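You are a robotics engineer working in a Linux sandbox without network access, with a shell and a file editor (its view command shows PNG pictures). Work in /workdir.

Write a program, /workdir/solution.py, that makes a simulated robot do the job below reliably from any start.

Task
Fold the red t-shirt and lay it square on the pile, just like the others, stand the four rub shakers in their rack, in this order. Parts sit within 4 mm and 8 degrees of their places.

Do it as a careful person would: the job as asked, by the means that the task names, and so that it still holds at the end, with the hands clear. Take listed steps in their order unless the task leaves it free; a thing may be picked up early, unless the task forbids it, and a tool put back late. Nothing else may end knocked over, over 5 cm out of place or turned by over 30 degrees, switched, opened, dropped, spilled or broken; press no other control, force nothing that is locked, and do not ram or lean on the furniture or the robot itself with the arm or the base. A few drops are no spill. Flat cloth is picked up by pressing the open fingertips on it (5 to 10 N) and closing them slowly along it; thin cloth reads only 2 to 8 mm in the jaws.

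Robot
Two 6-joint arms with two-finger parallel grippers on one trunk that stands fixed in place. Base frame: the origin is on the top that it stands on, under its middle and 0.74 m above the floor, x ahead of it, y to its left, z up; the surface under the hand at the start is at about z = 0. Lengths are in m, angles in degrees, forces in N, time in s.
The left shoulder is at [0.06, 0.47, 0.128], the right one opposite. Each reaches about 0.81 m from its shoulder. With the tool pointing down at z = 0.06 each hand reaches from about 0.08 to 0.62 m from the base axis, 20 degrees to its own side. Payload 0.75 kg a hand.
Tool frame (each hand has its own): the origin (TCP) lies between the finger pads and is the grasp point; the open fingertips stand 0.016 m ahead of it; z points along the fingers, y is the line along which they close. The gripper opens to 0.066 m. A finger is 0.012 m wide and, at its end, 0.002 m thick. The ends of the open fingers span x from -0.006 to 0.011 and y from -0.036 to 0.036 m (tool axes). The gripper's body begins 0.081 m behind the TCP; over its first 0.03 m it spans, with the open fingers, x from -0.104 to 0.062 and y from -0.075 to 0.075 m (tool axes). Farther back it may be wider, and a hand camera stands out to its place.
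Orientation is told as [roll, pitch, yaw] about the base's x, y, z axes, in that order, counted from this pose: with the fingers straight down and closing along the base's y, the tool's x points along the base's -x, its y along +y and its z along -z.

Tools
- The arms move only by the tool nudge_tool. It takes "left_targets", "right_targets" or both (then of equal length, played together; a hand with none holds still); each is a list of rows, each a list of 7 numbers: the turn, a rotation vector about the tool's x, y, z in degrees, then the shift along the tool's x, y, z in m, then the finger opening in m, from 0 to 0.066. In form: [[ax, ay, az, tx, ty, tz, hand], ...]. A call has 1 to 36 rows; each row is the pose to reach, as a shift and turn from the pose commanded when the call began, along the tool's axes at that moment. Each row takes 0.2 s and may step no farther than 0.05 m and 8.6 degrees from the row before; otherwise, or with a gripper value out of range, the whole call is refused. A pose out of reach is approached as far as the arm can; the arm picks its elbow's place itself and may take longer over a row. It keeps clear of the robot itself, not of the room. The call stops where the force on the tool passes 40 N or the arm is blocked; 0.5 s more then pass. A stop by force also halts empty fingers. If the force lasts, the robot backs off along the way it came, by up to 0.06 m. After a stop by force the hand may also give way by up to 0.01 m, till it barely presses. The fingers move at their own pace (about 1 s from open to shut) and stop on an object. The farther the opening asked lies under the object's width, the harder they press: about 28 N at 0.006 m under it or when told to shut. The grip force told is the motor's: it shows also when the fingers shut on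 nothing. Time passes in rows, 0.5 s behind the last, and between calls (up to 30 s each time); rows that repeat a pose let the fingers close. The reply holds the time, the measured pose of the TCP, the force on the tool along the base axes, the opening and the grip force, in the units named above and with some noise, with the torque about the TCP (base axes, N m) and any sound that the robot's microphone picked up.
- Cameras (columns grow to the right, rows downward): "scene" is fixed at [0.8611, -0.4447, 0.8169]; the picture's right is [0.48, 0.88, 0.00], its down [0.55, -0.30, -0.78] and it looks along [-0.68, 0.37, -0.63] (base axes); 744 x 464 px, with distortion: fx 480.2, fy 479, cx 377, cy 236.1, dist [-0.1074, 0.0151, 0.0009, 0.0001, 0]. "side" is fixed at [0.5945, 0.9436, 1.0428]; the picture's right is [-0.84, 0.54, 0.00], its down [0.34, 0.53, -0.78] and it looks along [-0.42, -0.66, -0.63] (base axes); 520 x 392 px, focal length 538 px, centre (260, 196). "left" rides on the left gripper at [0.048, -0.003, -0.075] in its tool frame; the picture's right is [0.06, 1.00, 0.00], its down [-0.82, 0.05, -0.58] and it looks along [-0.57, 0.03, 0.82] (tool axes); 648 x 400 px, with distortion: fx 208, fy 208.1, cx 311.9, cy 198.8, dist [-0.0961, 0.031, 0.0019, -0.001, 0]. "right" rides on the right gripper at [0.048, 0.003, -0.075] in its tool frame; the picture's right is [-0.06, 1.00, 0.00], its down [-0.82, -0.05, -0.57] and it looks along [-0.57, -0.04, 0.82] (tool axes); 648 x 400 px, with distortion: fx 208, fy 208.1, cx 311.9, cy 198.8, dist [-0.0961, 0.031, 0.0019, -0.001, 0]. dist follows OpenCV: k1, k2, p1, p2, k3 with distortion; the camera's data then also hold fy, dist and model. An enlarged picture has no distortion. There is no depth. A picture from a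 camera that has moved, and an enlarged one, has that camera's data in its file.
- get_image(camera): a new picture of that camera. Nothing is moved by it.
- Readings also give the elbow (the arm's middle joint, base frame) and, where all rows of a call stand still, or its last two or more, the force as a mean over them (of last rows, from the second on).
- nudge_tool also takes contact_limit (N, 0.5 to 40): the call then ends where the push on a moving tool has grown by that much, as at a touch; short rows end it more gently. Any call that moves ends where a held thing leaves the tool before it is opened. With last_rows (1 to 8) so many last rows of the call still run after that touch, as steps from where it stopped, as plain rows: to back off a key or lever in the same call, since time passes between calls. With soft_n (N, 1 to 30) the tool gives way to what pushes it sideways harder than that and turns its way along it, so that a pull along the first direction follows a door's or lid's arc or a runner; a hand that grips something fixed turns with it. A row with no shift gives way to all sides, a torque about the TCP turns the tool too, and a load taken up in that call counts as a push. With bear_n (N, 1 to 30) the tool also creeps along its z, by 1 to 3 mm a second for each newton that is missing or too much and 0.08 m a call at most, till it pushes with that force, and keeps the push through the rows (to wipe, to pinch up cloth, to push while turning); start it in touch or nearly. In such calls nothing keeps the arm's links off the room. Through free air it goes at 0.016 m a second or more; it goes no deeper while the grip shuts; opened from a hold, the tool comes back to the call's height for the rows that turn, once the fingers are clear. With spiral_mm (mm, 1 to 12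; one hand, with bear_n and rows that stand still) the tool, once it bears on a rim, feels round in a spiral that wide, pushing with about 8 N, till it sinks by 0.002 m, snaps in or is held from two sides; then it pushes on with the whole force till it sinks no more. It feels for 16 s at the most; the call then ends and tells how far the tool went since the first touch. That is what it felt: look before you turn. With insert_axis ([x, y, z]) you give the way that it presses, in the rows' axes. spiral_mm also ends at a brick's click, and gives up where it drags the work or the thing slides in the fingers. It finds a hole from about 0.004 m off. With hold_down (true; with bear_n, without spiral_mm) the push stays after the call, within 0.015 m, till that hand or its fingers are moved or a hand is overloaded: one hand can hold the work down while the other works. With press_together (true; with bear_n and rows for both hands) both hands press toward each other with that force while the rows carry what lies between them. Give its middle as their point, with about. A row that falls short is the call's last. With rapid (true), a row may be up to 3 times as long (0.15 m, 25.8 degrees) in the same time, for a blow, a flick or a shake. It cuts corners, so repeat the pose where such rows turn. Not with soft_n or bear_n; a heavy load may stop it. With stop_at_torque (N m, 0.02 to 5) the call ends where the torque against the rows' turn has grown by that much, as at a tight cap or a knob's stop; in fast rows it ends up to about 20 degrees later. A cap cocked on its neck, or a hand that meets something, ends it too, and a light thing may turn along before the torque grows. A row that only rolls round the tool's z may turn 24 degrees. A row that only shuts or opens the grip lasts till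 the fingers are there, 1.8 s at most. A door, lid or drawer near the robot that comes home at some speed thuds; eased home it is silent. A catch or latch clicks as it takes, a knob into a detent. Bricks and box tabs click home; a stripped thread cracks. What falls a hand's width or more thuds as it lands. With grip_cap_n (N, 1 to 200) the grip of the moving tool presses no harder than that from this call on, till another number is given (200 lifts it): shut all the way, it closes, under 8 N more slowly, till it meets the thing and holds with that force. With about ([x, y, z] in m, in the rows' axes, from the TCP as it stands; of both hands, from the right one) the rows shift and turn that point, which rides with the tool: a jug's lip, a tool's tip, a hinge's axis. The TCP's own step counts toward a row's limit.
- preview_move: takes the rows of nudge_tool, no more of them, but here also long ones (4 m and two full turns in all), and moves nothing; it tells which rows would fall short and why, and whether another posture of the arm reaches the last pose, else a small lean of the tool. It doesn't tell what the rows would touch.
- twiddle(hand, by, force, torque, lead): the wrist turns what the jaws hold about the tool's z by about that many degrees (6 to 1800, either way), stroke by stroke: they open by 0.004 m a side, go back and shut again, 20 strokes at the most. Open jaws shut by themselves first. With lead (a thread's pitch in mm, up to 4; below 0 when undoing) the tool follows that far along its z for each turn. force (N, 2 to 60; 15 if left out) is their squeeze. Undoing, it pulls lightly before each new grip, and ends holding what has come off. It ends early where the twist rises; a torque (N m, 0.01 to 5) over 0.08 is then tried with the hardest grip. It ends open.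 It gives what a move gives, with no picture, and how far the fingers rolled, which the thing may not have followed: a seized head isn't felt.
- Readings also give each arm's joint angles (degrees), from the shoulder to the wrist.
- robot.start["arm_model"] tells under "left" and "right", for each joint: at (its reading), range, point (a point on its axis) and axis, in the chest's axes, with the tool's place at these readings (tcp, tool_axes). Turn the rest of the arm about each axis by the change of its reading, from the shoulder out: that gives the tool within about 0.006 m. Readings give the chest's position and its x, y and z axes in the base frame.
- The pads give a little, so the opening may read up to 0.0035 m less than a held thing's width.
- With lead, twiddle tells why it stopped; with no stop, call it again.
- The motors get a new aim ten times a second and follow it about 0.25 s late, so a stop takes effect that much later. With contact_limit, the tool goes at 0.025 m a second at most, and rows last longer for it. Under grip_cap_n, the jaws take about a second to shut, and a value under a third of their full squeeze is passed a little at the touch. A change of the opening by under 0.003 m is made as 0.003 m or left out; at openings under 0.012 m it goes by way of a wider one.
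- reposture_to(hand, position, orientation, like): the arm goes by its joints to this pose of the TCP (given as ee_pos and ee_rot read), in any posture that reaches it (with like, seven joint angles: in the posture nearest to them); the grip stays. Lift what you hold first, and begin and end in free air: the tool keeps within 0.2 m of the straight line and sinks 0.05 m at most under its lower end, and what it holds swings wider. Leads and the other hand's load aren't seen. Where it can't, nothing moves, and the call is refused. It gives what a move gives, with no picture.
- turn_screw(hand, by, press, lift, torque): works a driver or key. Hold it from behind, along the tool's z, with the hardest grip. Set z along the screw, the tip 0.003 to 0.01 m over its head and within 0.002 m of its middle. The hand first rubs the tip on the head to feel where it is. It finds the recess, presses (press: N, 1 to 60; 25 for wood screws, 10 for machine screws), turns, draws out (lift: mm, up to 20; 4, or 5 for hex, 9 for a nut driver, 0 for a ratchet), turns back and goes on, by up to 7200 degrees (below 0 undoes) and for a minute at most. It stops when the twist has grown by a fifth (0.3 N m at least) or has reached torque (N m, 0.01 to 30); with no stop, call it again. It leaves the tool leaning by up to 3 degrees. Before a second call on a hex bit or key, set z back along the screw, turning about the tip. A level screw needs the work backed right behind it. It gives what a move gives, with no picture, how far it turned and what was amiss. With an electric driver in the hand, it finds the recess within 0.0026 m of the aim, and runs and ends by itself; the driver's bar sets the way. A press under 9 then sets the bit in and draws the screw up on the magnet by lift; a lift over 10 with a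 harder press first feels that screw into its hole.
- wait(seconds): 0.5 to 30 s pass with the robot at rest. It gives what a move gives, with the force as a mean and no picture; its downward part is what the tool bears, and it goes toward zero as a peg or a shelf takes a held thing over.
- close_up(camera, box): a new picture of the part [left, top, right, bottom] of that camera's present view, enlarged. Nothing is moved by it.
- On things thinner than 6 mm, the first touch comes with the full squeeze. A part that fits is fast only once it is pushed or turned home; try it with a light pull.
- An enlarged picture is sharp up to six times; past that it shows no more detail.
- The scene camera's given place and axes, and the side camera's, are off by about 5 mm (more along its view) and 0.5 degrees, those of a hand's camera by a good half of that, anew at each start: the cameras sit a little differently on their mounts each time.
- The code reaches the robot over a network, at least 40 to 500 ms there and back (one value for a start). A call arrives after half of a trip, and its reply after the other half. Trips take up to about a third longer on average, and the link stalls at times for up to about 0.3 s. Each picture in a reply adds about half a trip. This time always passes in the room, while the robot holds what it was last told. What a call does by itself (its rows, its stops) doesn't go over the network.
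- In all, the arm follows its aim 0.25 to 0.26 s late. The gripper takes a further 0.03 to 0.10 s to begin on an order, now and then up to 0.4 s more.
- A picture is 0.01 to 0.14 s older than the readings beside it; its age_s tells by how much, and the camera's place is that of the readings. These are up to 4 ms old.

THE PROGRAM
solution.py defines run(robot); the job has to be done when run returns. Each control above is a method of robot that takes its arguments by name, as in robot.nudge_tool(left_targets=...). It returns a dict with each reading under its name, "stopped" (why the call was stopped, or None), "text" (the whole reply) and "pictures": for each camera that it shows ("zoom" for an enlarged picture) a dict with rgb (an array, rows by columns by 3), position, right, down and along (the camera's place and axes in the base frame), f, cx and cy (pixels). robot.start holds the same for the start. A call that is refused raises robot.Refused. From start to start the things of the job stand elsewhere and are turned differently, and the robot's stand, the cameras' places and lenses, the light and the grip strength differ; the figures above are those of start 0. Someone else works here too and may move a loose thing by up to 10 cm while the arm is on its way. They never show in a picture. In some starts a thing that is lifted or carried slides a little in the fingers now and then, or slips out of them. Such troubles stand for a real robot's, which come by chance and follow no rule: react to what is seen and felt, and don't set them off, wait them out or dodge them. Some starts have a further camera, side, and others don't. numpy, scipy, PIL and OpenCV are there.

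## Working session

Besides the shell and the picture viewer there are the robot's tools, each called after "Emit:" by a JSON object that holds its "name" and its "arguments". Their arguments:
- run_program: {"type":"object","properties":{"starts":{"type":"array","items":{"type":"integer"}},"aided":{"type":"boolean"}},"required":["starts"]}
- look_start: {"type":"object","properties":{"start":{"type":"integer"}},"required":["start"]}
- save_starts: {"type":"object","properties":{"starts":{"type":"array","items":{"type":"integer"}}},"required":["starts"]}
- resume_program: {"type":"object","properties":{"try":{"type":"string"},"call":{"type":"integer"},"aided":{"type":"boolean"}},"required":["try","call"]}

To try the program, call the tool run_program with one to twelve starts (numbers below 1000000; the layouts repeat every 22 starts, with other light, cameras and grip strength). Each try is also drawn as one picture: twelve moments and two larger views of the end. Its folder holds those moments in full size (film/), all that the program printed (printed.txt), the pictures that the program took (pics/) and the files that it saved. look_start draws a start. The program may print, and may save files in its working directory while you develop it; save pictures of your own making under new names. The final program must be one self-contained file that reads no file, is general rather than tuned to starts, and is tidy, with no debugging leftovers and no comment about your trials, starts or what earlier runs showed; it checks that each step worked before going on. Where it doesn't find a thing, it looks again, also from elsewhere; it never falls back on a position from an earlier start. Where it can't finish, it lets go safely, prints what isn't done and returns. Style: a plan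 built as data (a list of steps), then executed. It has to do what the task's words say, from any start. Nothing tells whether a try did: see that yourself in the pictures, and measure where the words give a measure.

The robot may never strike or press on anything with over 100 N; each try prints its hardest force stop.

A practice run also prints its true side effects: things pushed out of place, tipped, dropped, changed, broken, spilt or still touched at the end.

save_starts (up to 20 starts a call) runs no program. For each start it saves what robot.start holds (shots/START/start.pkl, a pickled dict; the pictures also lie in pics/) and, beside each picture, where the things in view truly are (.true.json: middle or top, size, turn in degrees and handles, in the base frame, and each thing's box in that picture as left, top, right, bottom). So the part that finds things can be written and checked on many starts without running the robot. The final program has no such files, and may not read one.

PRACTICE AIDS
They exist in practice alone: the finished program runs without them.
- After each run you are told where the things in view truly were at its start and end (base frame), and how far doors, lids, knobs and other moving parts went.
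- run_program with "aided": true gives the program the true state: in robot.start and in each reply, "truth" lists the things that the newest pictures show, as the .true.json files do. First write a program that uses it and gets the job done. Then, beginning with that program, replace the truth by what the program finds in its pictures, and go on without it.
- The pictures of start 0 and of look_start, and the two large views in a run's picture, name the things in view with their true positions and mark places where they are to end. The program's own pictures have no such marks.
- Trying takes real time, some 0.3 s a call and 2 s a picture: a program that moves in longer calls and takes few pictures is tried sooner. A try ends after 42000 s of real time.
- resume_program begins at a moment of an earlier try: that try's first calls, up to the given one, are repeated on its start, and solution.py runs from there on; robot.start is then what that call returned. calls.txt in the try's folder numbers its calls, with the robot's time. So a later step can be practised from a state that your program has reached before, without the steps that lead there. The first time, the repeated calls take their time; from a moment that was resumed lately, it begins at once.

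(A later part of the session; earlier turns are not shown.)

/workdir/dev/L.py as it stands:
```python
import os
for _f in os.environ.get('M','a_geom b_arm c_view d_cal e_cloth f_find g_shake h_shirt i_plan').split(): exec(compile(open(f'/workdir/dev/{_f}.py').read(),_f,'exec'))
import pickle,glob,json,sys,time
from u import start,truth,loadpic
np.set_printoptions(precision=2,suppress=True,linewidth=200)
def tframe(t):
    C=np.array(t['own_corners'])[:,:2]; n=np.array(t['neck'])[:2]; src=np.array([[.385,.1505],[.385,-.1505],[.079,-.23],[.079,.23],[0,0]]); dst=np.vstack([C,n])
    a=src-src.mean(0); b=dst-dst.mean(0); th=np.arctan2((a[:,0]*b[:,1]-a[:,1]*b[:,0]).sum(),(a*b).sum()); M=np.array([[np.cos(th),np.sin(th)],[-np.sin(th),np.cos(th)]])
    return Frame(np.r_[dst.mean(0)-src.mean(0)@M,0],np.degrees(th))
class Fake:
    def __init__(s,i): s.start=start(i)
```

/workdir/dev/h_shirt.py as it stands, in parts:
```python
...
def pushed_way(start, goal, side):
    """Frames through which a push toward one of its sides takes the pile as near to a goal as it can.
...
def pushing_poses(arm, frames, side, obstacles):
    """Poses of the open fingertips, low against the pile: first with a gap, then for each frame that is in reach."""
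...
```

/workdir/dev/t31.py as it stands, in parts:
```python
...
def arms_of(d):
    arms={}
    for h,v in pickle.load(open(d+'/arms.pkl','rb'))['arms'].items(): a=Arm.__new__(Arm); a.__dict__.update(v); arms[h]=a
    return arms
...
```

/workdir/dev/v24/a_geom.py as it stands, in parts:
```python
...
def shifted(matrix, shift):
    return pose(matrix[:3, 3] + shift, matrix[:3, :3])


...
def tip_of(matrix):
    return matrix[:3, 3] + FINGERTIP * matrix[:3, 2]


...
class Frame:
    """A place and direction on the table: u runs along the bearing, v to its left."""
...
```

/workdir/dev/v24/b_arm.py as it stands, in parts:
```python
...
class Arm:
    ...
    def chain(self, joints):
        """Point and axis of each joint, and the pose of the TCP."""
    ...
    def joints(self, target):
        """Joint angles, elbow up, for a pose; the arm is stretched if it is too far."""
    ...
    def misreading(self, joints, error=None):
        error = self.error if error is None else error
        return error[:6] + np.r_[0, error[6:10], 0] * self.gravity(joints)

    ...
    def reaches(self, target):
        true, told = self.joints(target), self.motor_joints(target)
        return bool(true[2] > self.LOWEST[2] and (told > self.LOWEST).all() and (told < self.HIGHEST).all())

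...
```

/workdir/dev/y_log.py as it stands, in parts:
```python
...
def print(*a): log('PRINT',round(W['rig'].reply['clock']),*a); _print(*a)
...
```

View /tmp/a.png

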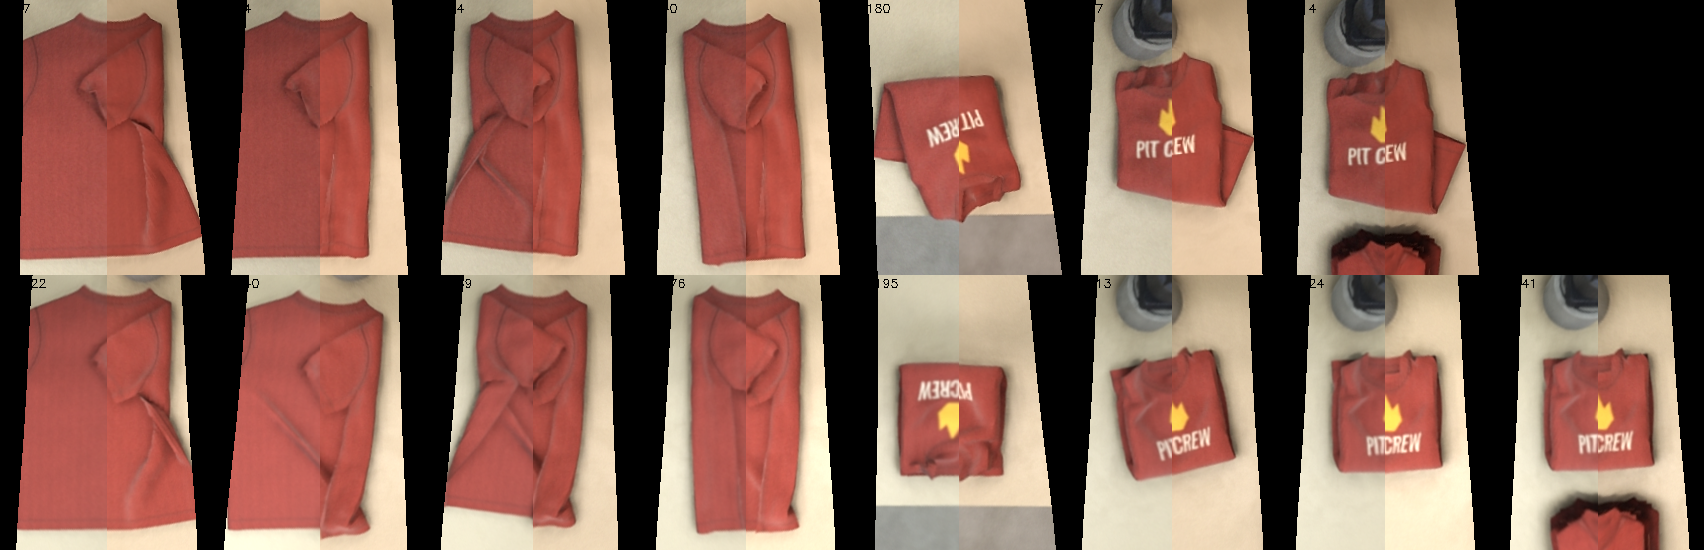

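```bash
cd /workdir/dev; cat > t33.py <<'E'
from t31 import *
for n,(a,b) in {33:((417,209,.8),(394,389,10.4)),19:((428,211,-3.5),(412,427,.9)),14:((417,212,1.3),(403,279,2.6))}.items():
    arms=arms_of(f'/workdir/runs/026_start{n}'); A,B=(Frame(np.array([x,y,0])/1000,w) for x,y,w in (a,b))
    P=pushing_poses(arms['left'],pushed_way(A,B,90),90,np.array([[0,0,.05,1.]]))
    print(n,'lean',[round(np.degrees(np.arccos(-p[2,2]))) for p in P[::3]],'x.z',P[-1][2,0].round(2),'raised reachable',arms['left'].reaches(shifted(P[0],.11*Z)),np.degrees(arms['left'].error[:6]).round(1))
    print('  read z - true z',[round(1000*(tip_of(arms['left'].chain(arms['left'].joints(p)-arms['left'].misreading(arms['left'].joints(p)))[2])[2]-tip_of(p)[2])) for p in P[::3]])
E
python3 -W ignore t33.py; python3 -c "
import cv2,numpy as np,glob
F=sorted(glob.glob('/workdir/runs/026_start33/film/*.png')); ims=[cv2.imread(F[i]) for i in (8,9)]; print(ims[0].shape)
cv2.imwrite('/tmp/a.png',np.hstack(ims+[cv2.resize(cv2.imread(sorted(glob.glob('/workdir/runs/026_start33/pics/*zoom*.png'))[-2]),(ims[0].shape[0],)*2)]))"
```

```text
33 lean [20, 20, 20, 20, 20, 20, 20] x.z 0.34 raised reachable False [ 0.8  0.2 -0.5 -4.  -1.6 -0.1]
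  read z - true z [5, 5, 5, 5, 5, 5, 5]
19 lean [20, 20, 20, 20, 20, 20, 20, 20] x.z 0.34 raised reachable False [-0.1  0.3 -0.1 -0.3  0.3  2.1]
  read z - true z [1, 1, 1, 1, 1, 1, 1, 1]
14 lean [20, 20, 20] x.z 0.34 raised reachable False [ 0.6 -0.1  0.1 -0.6  1.2 -1.6]
  read z - true z [-2, -2, -2]
(400, 640, 3)
```

View /tmp/a.png

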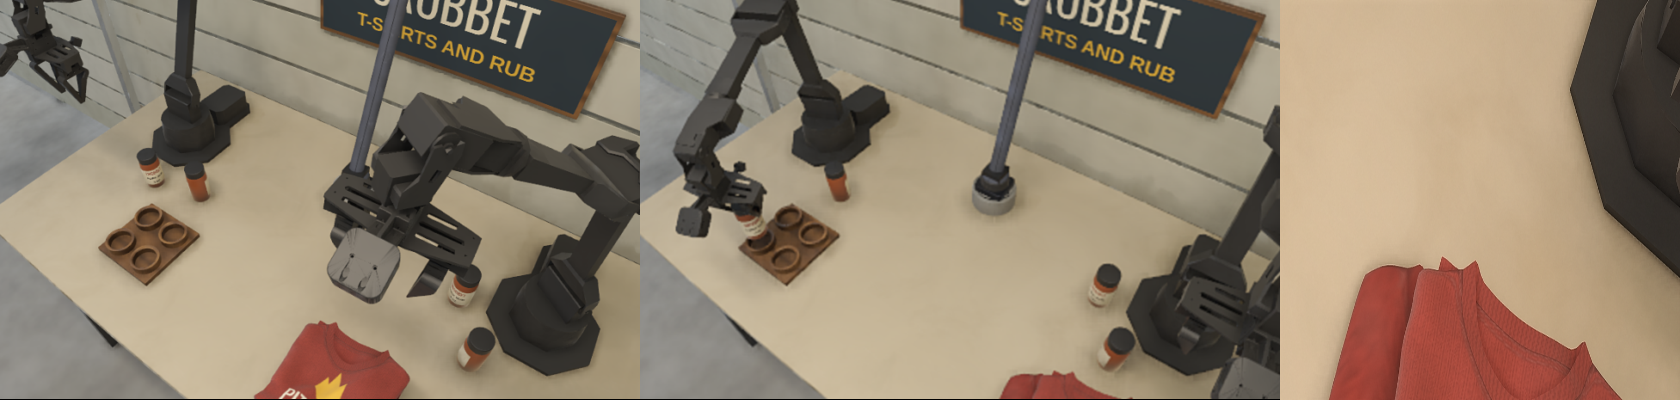

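```bash
cd /workdir/dev; ls; wc -l [a-i]_*.py; cat mkf; cat e_cloth.py
```

```text
D.py
L.py
a_geom.py
b_arm.py
c_view.py
cal.py
cs.py
d_cal.py
des.py
e1.py
e2.py
e3.py
e_cloth.py
ed.py
f_find.py
fake.py
fit.pkl
fr.py
g_shake.py
h_shirt.py
half.py
i_plan.py
lay.py
lib0.py
mk
mkf
mkr
mm.py
ms.py
neat.py
old
ov.py
reg.py
reg2.py
reg3.py
sag.py
sh.py
sheet.py
stages.py
t1.py
t10.py
t11.py
t12.py
t13.py
t14.py
t15.py
t16.py
t17.py
t18.py
t19.py
t2.py
t20.py
t21.py
t22.py
t23.py
t24.py
t25.py
t26.py
t27.py
t28.py
t29.py
t3.py
t30.py
t31.py
t32.py
t33.py
t4.py
t5.py
t6.py
t7.py
t8.py
t9.py
u.py
v16
v17
v22
v24
widths.py
x1.py
x10.py
x11.py
x2.py
x3.py
x4.py
x5.py
x6.py
x7.py
x8.py
x9.py
x_dev.py
y_log.py
z1.py
z2.py
zs.py
  115 a_geom.py
  314 b_arm.py
  116 c_view.py
  128 d_cal.py
  118 e_cloth.py
  136 f_find.py
  395 g_shake.py
  347 h_shirt.py
   61 i_plan.py
 1730 total
#!/bin/bash
cd /workdir/dev; cat [a-i]_*.py "$@" > ../solution.py; python3 -m py_compile ../solution.py; date
# ---------------------------------------------------------------- handling cloth

def look_from_both_sides(rig, frame, u, v, distance, yaw, lean, toward):
    """A picture from each hand, each from its own side of a frame; the right one's place is mirrored."""
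    rig.travel({hand: rig.arms[hand].viewpoint(
        frame.point(u, side * v), distance, pointing_down(frame.yaw + side * yaw, lean, frame.yaw + side * toward))
        for hand, side in SIDE.items()}, grip=WIDE_OPEN)
    return [rig.look(hand) for hand in HANDS]


def cloth_outline(views, middle, height, **options):
    """Outline, in a level plane, of the piece of cloth round a frame's origin."""
    points = []
    for view in views:
        rays = cloth_rays(view, middle.world(rectangle(0.09, 0.09), height), **options)
        seen, depth = view.on_plane(rays, height)
        points.append(seen[depth < 0.7, :2])
    if sum(map(len, points)) < 60:
        raise Mishap("the cloth is not where it was")
    return np.vstack(points)


def track(frame, points, corners, trusted, slack):
    """Move a frame so that the trusted part of a polygon in it meets the outline points, give or take a slack."""
    for reach in (*np.geomspace(0.035, slack, 7), slack):
        local = frame.local(points)
        local = local[trusted(local)]
        distance, normals = to_outline(local, corners)
        slopes = np.c_[normals, local[:, 0] * normals[:, 1] - local[:, 1] * normals[:, 0]]
        weighted = slopes / (1 + (distance[:, None] / reach) ** 2) ** 2
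        u, v, yaw = np.linalg.solve(weighted.T @ slopes + np.diag([0.5, 0.5, 0.02]), weighted.T @ distance)
        frame = Frame(frame.point(u, v), frame.yaw + np.degrees(yaw))
    return frame


def edge(points, axis, near, band, reach=0.05):
    """Where an outline that runs across an axis lies on it, within a band of the other axis."""
    chosen = (abs(points[:, axis] - near) < reach) & (points[:, 1 - axis] > band[0]) & (points[:, 1 - axis] < band[1])
    return float(np.median(points[chosen, axis])) if chosen.sum() > 2 else near


def flame_in(views, frame, height):
    """Where in a frame the flame of a shirt's print shows; None if it doesn't."""
    grid = np.stack(np.meshgrid(*[np.arange(-0.1, 0.1, 0.003)] * 2), -1)
    seen = sum(np.nan_to_num(view.sample(view.yellow(), frame.world(grid, height))) for view in views) > 0.5
    return grid[seen].mean(0) if seen.sum() > 30 else None


def approach_cloth(rig, targets, opening):
    """Bring hands over cloth, and make sure that nobody has moved any of it meanwhile."""
    before = rig.look("scene")
    rig.travel(targets, grip=opening)
    after = rig.look("scene")
    changed = (before.red() & after.table()) | (before.table() & after.red())
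    if cv2.erode(changed.astype(np.uint8), np.ones((3, 3))).sum() > 0.03 * before.red().sum() + 20:
        raise Mishap("the shirt or the pile has been moved")


def holds_cloth(rig, hand):
    return rig.opening(hand) > 0.0008


def pinch(rig, targets, opening, inward):
    """Press the open fingertips on the cloth and close them.
    A hand that gets none tries again: first at the same place, then farther in and wider open."""
    for deeper in (0.0, 0.006, 0.006, 0.0):
        hands = list(targets)
        above = {hand: shifted(target, 0.012 * Z) for hand, target in targets.items()}
        approach_cloth(rig, above, opening)
        rig.settle(above)
        rig.follow({hand: [target] for hand, target in targets.items()}, step=0.006)
        bearing_down = dict(bear_n=7, insert_axis=(-targets[hands[0]][2, :3]).tolist())
        rig.set_grip(hands, [opening] * 4, **bearing_down)
        rig.set_grip(hands, [opening * 0.66, opening * 0.33, 0], **bearing_down)
        rig.follow({hand: [shifted(rig.where(hand), 0.018 * Z)] for hand in hands}, step=0.01)
        targets = {hand: shifted(targets[hand], deeper * unit(inward[hand]))
                   for hand in hands if not holds_cloth(rig, hand)}
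        if not targets:
            return
        opening = min(opening + deeper, WIDE_OPEN)
    raise Mishap("the fingers get no hold of the cloth")


def carry_cloth(rig, paths, onward):
    """Take pinched cloth along paths and let go. If a hand loses it, it is laid back where it came from."""
    paths = {hand: [rig.where(hand), *path] for hand, path in paths.items()}
    rig.follow({hand: path[1:] for hand, path in paths.items()}, step=0.018)
    hand, path = next(iter(paths.items()))
    reached = int(np.argmin([np.linalg.norm((rig.where(hand) - place)[:3, 3]) for place in path]))
    if reached == len(path) - 1 and all(holds_cloth(rig, hand) for hand in paths):
        release_cloth(rig, {hand: path[-1] for hand, path in paths.items()}, onward)
        return
    rig.follow({hand: path[max(reached - 1, 0)::-1] for hand, path in paths.items()}, step=0.018)
    release_cloth(rig, {hand: path[0] for hand, path in paths.items()}, -onward)
    raise Mishap("the cloth has slipped from the fingers")


def release_cloth(rig, places, onward):
    """Open the fingers and draw them off the cloth."""
    rig.set_grip(list(places), [0.03])
    rig.follow({hand: [rig.arms[hand].upright(tip_of(place) + 0.015 * onward + rise * Z, place[:3, :3])
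                       for rise in (0.0, 0.06)] for hand, place in places.items()}, step=0.02)


def steer(rig, hand, frames, height, press):
    """Press the open fingertips on the middle of a flat thing and slide it through a list of frames."""
    arm = rig.arms[hand]
    spins = [frame.yaw - arm.outward(frame.origin) for frame in frames]
    offset = (max(spins) + min(spins)) / 2
    path = [arm.upright(frame.point(0, 0, height), pointing_down(frame.yaw - offset)) for frame in frames]
    rig.make_room_for(hand)
    approach_cloth(rig, {hand: shifted(path[0], 0.03 * Z)}, WIDE_OPEN)
    rig.follow({hand: [shifted(path[0], 0.006 * Z)]}, step=0.01)
    bearing_down = dict(bear_n=press, insert_axis=(-arm.read[2, :3]).tolist())
    rig.set_grip([hand], [WIDE_OPEN] * 3, **bearing_down)
    rise = tip_of(rig.where(hand))[2] - height
    rig.follow({hand: [shifted(place, rise * Z) for place in path[1:]]}, step=0.012, **bearing_down)
    rig.follow({hand: [shifted(rig.where(hand), 0.05 * Z)]})
```

```bash
cd /workdir/dev; cat h_shirt.py; cat ed.py
```

```text
# ---------------------------------------------------------------- moving the pile

# Both hands reach the pile here, and the folded shirt waits just in front of it.
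MEETING_PLACE = Frame(np.array([0.405, 0.04, 0.0]), 0.0)
WAITING_PLACE = Frame(MEETING_PLACE.point(-0.228, 0), 0.0)
PUSH_LEANS = sorted(range(14, 37, 2), key=lambda lean: abs(lean - 20))
PACKAGE = rectangle(0.19, 0.18)                # outline of a folded shirt: u runs from its collar to its fold


def route(start):
    """Frames that take the pile to the meeting place, round the corner of the waiting shirt."""
    aside = start.origin[1] - MEETING_PLACE.origin[1]
    corner = Frame(MEETING_PLACE.point(0, aside - 0.03 * np.sign(aside)), 0.6 * start.yaw)
    stops = [start, corner, MEETING_PLACE] if abs(aside) > 0.12 else [start, MEETING_PLACE]
    return [start] + [first.toward(second, share) for first, second in zip(stops, stops[1:]) for share in (0.5, 1)]


def pushed_way(start, goal, side):
    """Frames through which a push toward one of its sides takes the pile as near to a goal as it can.
    The pile goes square to the fingers and turns slowly with them."""
    frames = [start]
    while frames[-1].local(goal.origin) @ heading(side)[:2] > 0.005:
        last = frames[-1]
        aimed = last.yaw + wrap(bearing(last.local(goal.origin)) - side)
        yaw = np.clip(np.clip(aimed, goal.yaw - 16, goal.yaw + 16), last.yaw - 1, last.yaw + 1)
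        frames.append(Frame(last.origin + 0.01 * heading(yaw + side), yaw))
    return frames


def pushing_poses(arm, frames, side, obstacles):
    """Poses of the open fingertips, low against the pile: first with a gap, then for each frame that is in reach."""
    depth = abs(PILE_OUTLINE.max(0) @ heading(side)[:2])
    reverse = 180 * (abs(wrap(frames[0].yaw + side - arm.outward(frames[0].origin))) > 110)
    poses = []
    for frame, room in zip([frames[0], *frames], [0.04] + [0.0] * len(frames)):
        toward = frame.yaw + side
        tip = at_height(frame.origin - (depth + room) * heading(toward), 0.011)
        leaning = (tip_pose(tip, pointing_down(toward + reverse, lean, toward)) for lean in PUSH_LEANS)
        target = next(filter(arm.reaches, leaning), None)
        if target is None or clearance(target, obstacles) < 0.005:
            break
        poses.append(target)
    return poses


class PileWork:
    """Brings the pile within reach of both hands, and back to where it was."""

    def __init__(self, rig, table):
        self.rig, self.table = rig, table
        self.home = None             # set once the pile has been taken from its place
        self.height = PILE_HEIGHT    # of its top

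    def look(self):
        rig, pile = self.rig, self.table.pile
        hand = rig.nearer_hand(pile.origin)
        rig.make_room_for(hand)
        rig.travel({hand: rig.arms[hand].viewpoint(pile.point(-0.02, 0, self.height), 0.36, pointing_down(pile.yaw))},
                   grip=WIDE_OPEN)
        return rig.look(hand)

    def outline(self, view, height):
        return cloth_outline([view], self.table.pile, height, ground=lambda view: ~view.cloth())

    def measure(self):
        """Find the pile's frame from straight above it."""
        for _ in range(3):
            before, points = self.table.pile, self.outline(self.look(), self.height - 0.01)
            pile = track(before, points, PACKAGE, lambda local: (abs(local) < 0.15).all(1), 0.015)
            points = pile.local(points)
            if np.mean(abs(to_outline(points[(abs(points) < 0.15).all(1)], PACKAGE)[0]) < 0.015) < 0.6:
                raise Mishap("the pile is not where it was")
            self.table.pile = pile
            if gap(pile.origin, before.origin) < 0.025:
                return

    def look_again(self):
        self.rig.let_go()
        views = [self.look()] + [self.rig.look(camera) for camera in self.rig.fixed_cameras]
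        near, on_shirt = around(self.table.pile.origin, 0.25), around(WAITING_PLACE.origin, 0.1)
        self.table.pile = spot(views, View.cloth, PILE_OUTLINE, self.height - 0.01,
                               lambda points: near(points) & ~on_shirt(points)) or self.table.pile
        self.measure()

    def is_fetched(self):
        self.measure()
        return self.table.pile.is_near(MEETING_PLACE, 0.02, 7)

    def fetch(self):
        pile = self.table.pile
        steer(self.rig, self.rig.nearer_hand(pile.origin), route(pile), self.height, 7)
        self.home, self.table.pile = self.home or pile, MEETING_PLACE

    def is_home(self):
        self.measure()
        return not self.home or self.table.pile.is_near(self.home, 0.028, 21)

    def push_back(self):
        """Make the push that brings the pile nearest to its place. A push from the side leaves the shirt
        alone; only where no hand gets behind the pile is it slid by its top."""
        rig, pile, pushes = self.rig, self.table.pile, []
        for hand, side in product(HANDS, (0, 90, 180, 270)):
            frames = pushed_way(pile, self.home, side)
            poses = pushing_poses(rig.arms[hand], frames, side, self.table.obstacles(but=pile))
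            if len(poses) > 2:
                pushes.append((hand, poses, frames[len(poses) - 2]))
        if pushes:
            self._push(*min(pushes, key=lambda push: gap(push[2].origin, self.home.origin)))
        else:
            steer(rig, rig.nearer_hand(pile.origin), [pile, self.home], self.height, 16)
            self.table.pile = self.home

    def _push(self, hand, poses, end):
        rig = self.rig
        rig.make_room_for(hand)
        approach_cloth(rig, {hand: shifted(poses[0], 0.11 * Z)}, WIDE_OPEN)
        rig.follow({hand: poses}, step=0.015)
        rig.follow({hand: [shifted(rig.where(hand), 0.8 * (poses[0] - poses[1])[:3, 3] + 0.01 * Z)]}, step=0.015)
        self.table.pile = end


# ---------------------------------------------------------------- folding the shirt

# Left hand's views of the flat shirt (the right's are mirrored): u, v, distance, yaw, lean, toward.
CALIBRATION_VIEWS = (
    (0.35, 0.00, 0.36, -120, 35, -80), (0.35, 0.16, 0.36, -60, 35, -140), (0.06, 0.11, 0.41, 0, 35, -90),
    (0.09, 0.00, 0.35, 0, 20, -60), (0.21, 0.14, 0.33, 10, 25, 10), (0.33, 0.08, 0.30, 30, 35, -160))
HEM = PATTERN[:, 0].max()
STATIONS = (0.04, 0.12, 0.2, 0.28, 0.36)       # where along the shirt its width is measured
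# Ways of the fingertips from a pinch to where the cloth is laid: u, v toward the hand's own side, and height.
SLEEVE_WAY = ((0.121, 0.205, 0.004), (0.109, 0.153, 0.063), (0.101, 0.102, 0.113), (0.104, 0.042, 0.06),
              (0.116, 0.001, 0.022))
HEM_CORNER_WAY = ((0.368, 0.052, 0.045), (0.376, 0.015, 0.018))
# Way of the shoulders to the hem: share of it, and height. It is too low for the sleeves to hang free and swing out.
SHOULDER_WAY = ((0.2, 0.08), (0.5, 0.1), (0.8, 0.08), (1.0, 0.028))
# Way of the fold up onto the pile: u in the pile's frame, and height.
CLIMB = ((-0.14, 0.1), (-0.12, 0.17), (-0.085, 0.19), (-0.03, 0.195), (0.02, 0.17), (0.053, 0.125), (0.074, 0.082))
SHOULDER_PINCH = 0.022     # u at which the shoulders are pinched
SHOULDER_INSET = 0.016     # of that pinch from the folded sides
SHORT_OF_HEM = 0.016       # where the fingers let the shoulders go


def fold_line(u):
    """How far from the shirt's middle its sides are folded: less at the hem, which the shoulders are to cover."""
    return np.interp(u, (0.1, HEM), (0.092, 0.078))


def leaning_inward(frame, hand):
    """Tool rotation that closes along a frame's u and leaves room for the other hand."""
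    inward = frame.yaw - 90.0 * SIDE[hand]
    return pointing_down(inward, 28, inward)


class ShirtWork:
    """Folds the shirt's sides in and its collar over its hem, turns it round and draws it onto the pile."""

    def __init__(self, rig, table, pile_work):
        self.rig, self.table, self.pile_work = rig, table, pile_work
        self.frame = None            # of the open shirt at its neck; once halved, of its middle
        self.shape = PATTERN         # its outline in that frame
        self.points = None           # that outline as last seen
        self.halved = self.laid = False
        self.faults = []

    def is_found(self):
        return self.frame is not None

    def find(self):
        """Find the shirt, and use its known outline to measure the errors of both arms."""
        rig = self.rig
        views = [rig.look(camera) for camera in (*rig.fixed_cameras, *HANDS)]
        frame = spot(views, View.red, PATTERN, CLOTH_HEIGHT)
        frame = frame or spot(views + look_round(rig, SURVEY_VIEWS + FURTHER_VIEWS), View.red, PATTERN, CLOTH_HEIGHT)
        if not frame:
            raise Mishap("the shirt cannot be found")
        views = [view for station in CALIBRATION_VIEWS for view in look_from_both_sides(rig, frame, *station)]
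        frame, fits = calibrate(list(rig.arms.values()), views, frame)
        if min(fits) < 0.7:
            for arm in rig.arms.values():
                arm.error = np.zeros_like(arm.error)
            raise Mishap("the pictures do not agree on the shirt's outline")
        self.frame = frame

    def in_the_way(self, point, margin):
        """Whether the shirt, the pile or the hands that move them sweep a point."""
        shirt = self.frame
        patches = [(Frame(shirt.point(0.19, 0), shirt.yaw), 0.31, 0.235),
                   (Frame(shirt.point(0.12, 0), shirt.yaw), 0.13, 0.315), (WAITING_PLACE, 0.15, 0.225)]
        patches += [(frame, 0.145, 0.135) for frame in route(self.table.pile)]
        return any((abs(frame.local(point)) < [length + margin, width + margin]).all()
                   for frame, length, width in patches)

    def _middle(self):
        """Frame of the shirt's middle, pointing away from the robot."""
        return Frame(self.frame.point(0 if self.halved else 0.19, 0), (self.frame.yaw + 90) % 180 - 90)

    def _look(self):
        return look_from_both_sides(self.rig, self._middle(), 0, 0, 0.42, -90, 25, -90)

    def _outline(self, views, height):
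        pile = [self.table.pile.world(share * PILE_OUTLINE, z) for share in (0.6, 1.1) for z in (0, PILE_HEIGHT)]
        return cloth_outline(views, self._middle(), height, hidden=pile)

    def look_again(self):
        self.pile_work.look_again()
        if not self.laid:
            views = self._look() + [self.rig.look(camera) for camera in self.rig.fixed_cameras]
            on_pile = around(self.table.pile.origin, 0.12)
            self.frame = spot(views, View.cloth, self.shape, 0.01, lambda points: ~on_pile(points),
                              self.frame.yaw) or self.frame

    def _measure_open(self, changed_side=0):
        points = self._outline(self._look(), 0.005)
        self.frame = track(self.frame, points, self.shape, lambda local: (local[:, 1] * changed_side < 0.06)
                           & (abs(local[:, 1]) < 0.27) & (local[:, 0] < 0.45), 0.002)
        self.points = self.frame.local(points)

    def _measure_halved(self):
        """Set the frame on the halved shirt's middle and square with its fold and sides."""
        views = self._look()
        points = self._outline(views, 0.01)
        for _ in range(2):
            self.frame = track(self.frame, points, PACKAGE, lambda local: (abs(local) < 0.13).all(1), 0.008)
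        self.points = self.frame.local(points)
        if flame_in(views, self.frame, 0.025) is None or np.mean((abs(self.points) < 0.13).all(1)) < 0.85:
            raise Mishap("the shirt does not lie folded with its print on top")

    def _overhang(self, hand):
        """The point of the outline that lies farthest past the fold line on a hand's side, with v toward that side."""
        points = self.points * [1, SIDE[hand]]
        points = points[points[:, 1] < np.where(points[:, 0] < 0.2, 0.26, 0.2)]
        return np.median(points[np.argsort(points[:, 1] - fold_line(points[:, 0]))[-3:]], 0)

    def side_is_in(self, hand):
        side = SIDE[hand]
        self._measure_open(side)
        u_out, v_out = self._overhang(hand)
        if v_out < 0.2:
            widths = [edge(self.points, 1, side * 0.1, (u - 0.015, u + 0.015), 0.06) for u in STATIONS]
            own = np.vstack([HALF_PATTERN[:7] * [1, side],
                             np.c_[(0.008, *STATIONS, HEM), (widths[0], *widths, widths[-1])]])
            other = self.shape[self.shape[:, 1] * side < 0]
            self.shape = np.vstack([own, other] if side > 0 else [other, own[::-1]])
        return v_out < fold_line(u_out) + 0.028

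    def fold_side(self, hand):
        """Lay the sleeve inward, or else the corner of the hem, or else whatever still sticks out."""
        u, v = self._overhang(hand)
        if v > 0.2:
            self._fold_over(hand, SLEEVE_WAY, 32)
        elif u > 0.27:
            self._fold_over(hand, ((u, v - 0.011, 0.004), (u + 0.01, 0.1, 0.045), *HEM_CORNER_WAY), 0)
        else:
            line = fold_line(u)
            self._fold_over(hand, ((u, v - 0.011, 0.004), (u, line, v - line + 0.015), (u, 2 * line - v, 0.022)), 0)

    def _fold_over(self, hand, way, twist):
        """Pinch the cloth at the first point of a way and lay it at the last, twisting the hand meanwhile."""
        arm, side, shirt = self.rig.arms[hand], SIDE[hand], self.frame
        inward = heading(shirt.yaw - side * 90)
        tips = [shirt.point(u, side * v, height) for u, v, height in way]
        twists = np.interp([v for _, v, _ in way], [way[-1][1], way[0][1]], [twist, -twist])
        rotations = [pointing_down(shirt.yaw + side * angle) for angle in twists]
        pinch(self.rig, {hand: arm.level_jaws(tips[0], rotations[0])}, 0.03, {hand: inward})
        carry_cloth(self.rig, {hand: list(map(arm.upright, tips[1:], rotations[1:]))}, inward)

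    def is_halved(self):
        if self.halved:
            self._measure_halved()
        else:
            self._measure_open()
        return self.halved

    def fold_in_half(self):
        """Lay the shoulders on the hem, which brings the collar and the print on top."""
        shirt, points = self.frame, self.points
        u, end = SHOULDER_PINCH, edge(points, 0, HEM, (-0.03, 0.03)) - SHORT_OF_HEM
        shoulders, hems = ({hand: edge(points, 1, side * fold_line(band[0]), band) for hand, side in SIDE.items()}
                           for band in ((0.015, 0.045), (0.3, 0.37)))
        drift = (sum(hems.values()) - sum(shoulders.values())) / 2
        targets, paths, inward = {}, {}, {}
        for hand, side in SIDE.items():
            arm, rotation = self.rig.arms[hand], leaning_inward(shirt, hand)
            v = shoulders[hand] - side * SHOULDER_INSET
            targets[hand] = arm.level_jaws(shirt.point(u, v, 0.012), rotation)
            paths[hand] = [arm.upright(shirt.point(u + share * (end - u), v + share * drift, height), rotation)
                           for share, height in SHOULDER_WAY]
            inward[hand] = heading(shirt.yaw - side * 30)
        pinch(self.rig, targets, 0.052, inward)
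        carry_cloth(self.rig, paths, heading(shirt.yaw))
        self.frame, self.shape, self.halved = Frame(shirt.point(HEM - 0.075, 0), shirt.yaw + 180), PACKAGE, True

    def is_turned(self):
        self._measure_halved()
        return self.frame.is_near(WAITING_PLACE, 0.02, 8)

    def turn_round(self):
        """Slide the halved shirt to its waiting place, turning its collar toward the robot."""
        start, hand = self.frame, self.rig.nearer_hand(self.frame.origin)
        spin = wrap(WAITING_PLACE.yaw - start.yaw)
        if abs(spin) > 120:
            spin = -SIDE[hand] * (-SIDE[hand] * spin % 360)
        steer(self.rig, hand, [Frame(start.toward(WAITING_PLACE, share).origin,
                                     start.yaw + 1.06 * spin * np.clip((share - 0.1) / 0.7, 0, 1))
                               for share in np.linspace(0, 1, 11)], 0.014, 4)
        self.frame = WAITING_PLACE

    def is_laid(self):
        if not self.laid:
            self._measure_halved()
            return False
        pile, view = self.table.pile, self.pile_work.look()
        points = pile.local(self.pile_work.outline(view, PILE_TOP - 0.015))
        off = abs(abs(np.percentile(points, [1, 99], axis=0)) - PILE_OUTLINE.max(0)).max()
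        if off > 0.06 or flame_in([view], pile, PILE_TOP) is None:
            raise Mishap("the shirt does not lie on the pile")
        if off > 0.025:
            self.faults.append(f"an edge of the shirt lies {off:.3f} m from the pile's")
        return True

    def lay_on_pile(self):
        """Draw the shirt onto the pile, unless one of them must first be brought back in line."""
        if not self.table.pile.is_near(MEETING_PLACE, 0.035, 12):
            self.pile_work.fetch()
            self.pile_work.measure()
        elif not self.frame.is_near(WAITING_PLACE, 0.035, 15):
            self.turn_round()
        else:
            self._draw_onto_pile()

    def _draw_onto_pile(self):
        """Lift the fold with both hands, high enough not to drag the pile, and lay it on the pile's."""
        arms, shirt, pile = self.rig.arms, self.frame, self.table.pile
        fold = edge(self.points, 0, 0.095, (-0.06, 0.06), 0.03)
        left, right = (edge(self.points, 1, side * 0.09, (fold - 0.05, fold - 0.015)) for side in (1, -1))
        spread = (left - right) / 2 - 0.02
        start = Frame(shirt.point(fold - 0.018, (left + right) / 2), shirt.yaw)
        bars = [Frame(pile.point(u, share * pile.local(start.origin)[1]), pile.yaw + share * wrap(shirt.yaw - pile.yaw))
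                for (u, _), share in zip(CLIMB, (0.8, 0.3) + (0,) * len(CLIMB))]
        paths = {hand: [arms[hand].upright(bar.point(0, side * spread, height), leaning_inward(bar, hand))
                        for bar, (_, height) in zip(bars, CLIMB)] for hand, side in SIDE.items()}
        pinch(self.rig, {hand: arms[hand].level_jaws(start.point(0, side * spread, 0.018), leaning_inward(start, hand))
                         for hand, side in SIDE.items()}, 0.046, dict.fromkeys(HANDS, -heading(shirt.yaw)))
        carry_cloth(self.rig, paths, heading(pile.yaw))
        self.laid, self.pile_work.height = True, PILE_TOP - 0.005
def sub(f,a,b):
    s=open(f).read(); assert s.count(a)==1,(f,a,s.count(a)); open(f,'w').write(s.replace(a,b))
def cut(f,a,b,new=''):
    s=open(f).read(); i=s.index(a); j=s.index(b,i) if b else len(s); open(f,'w').write(s[:i]+new+s[j:])
```

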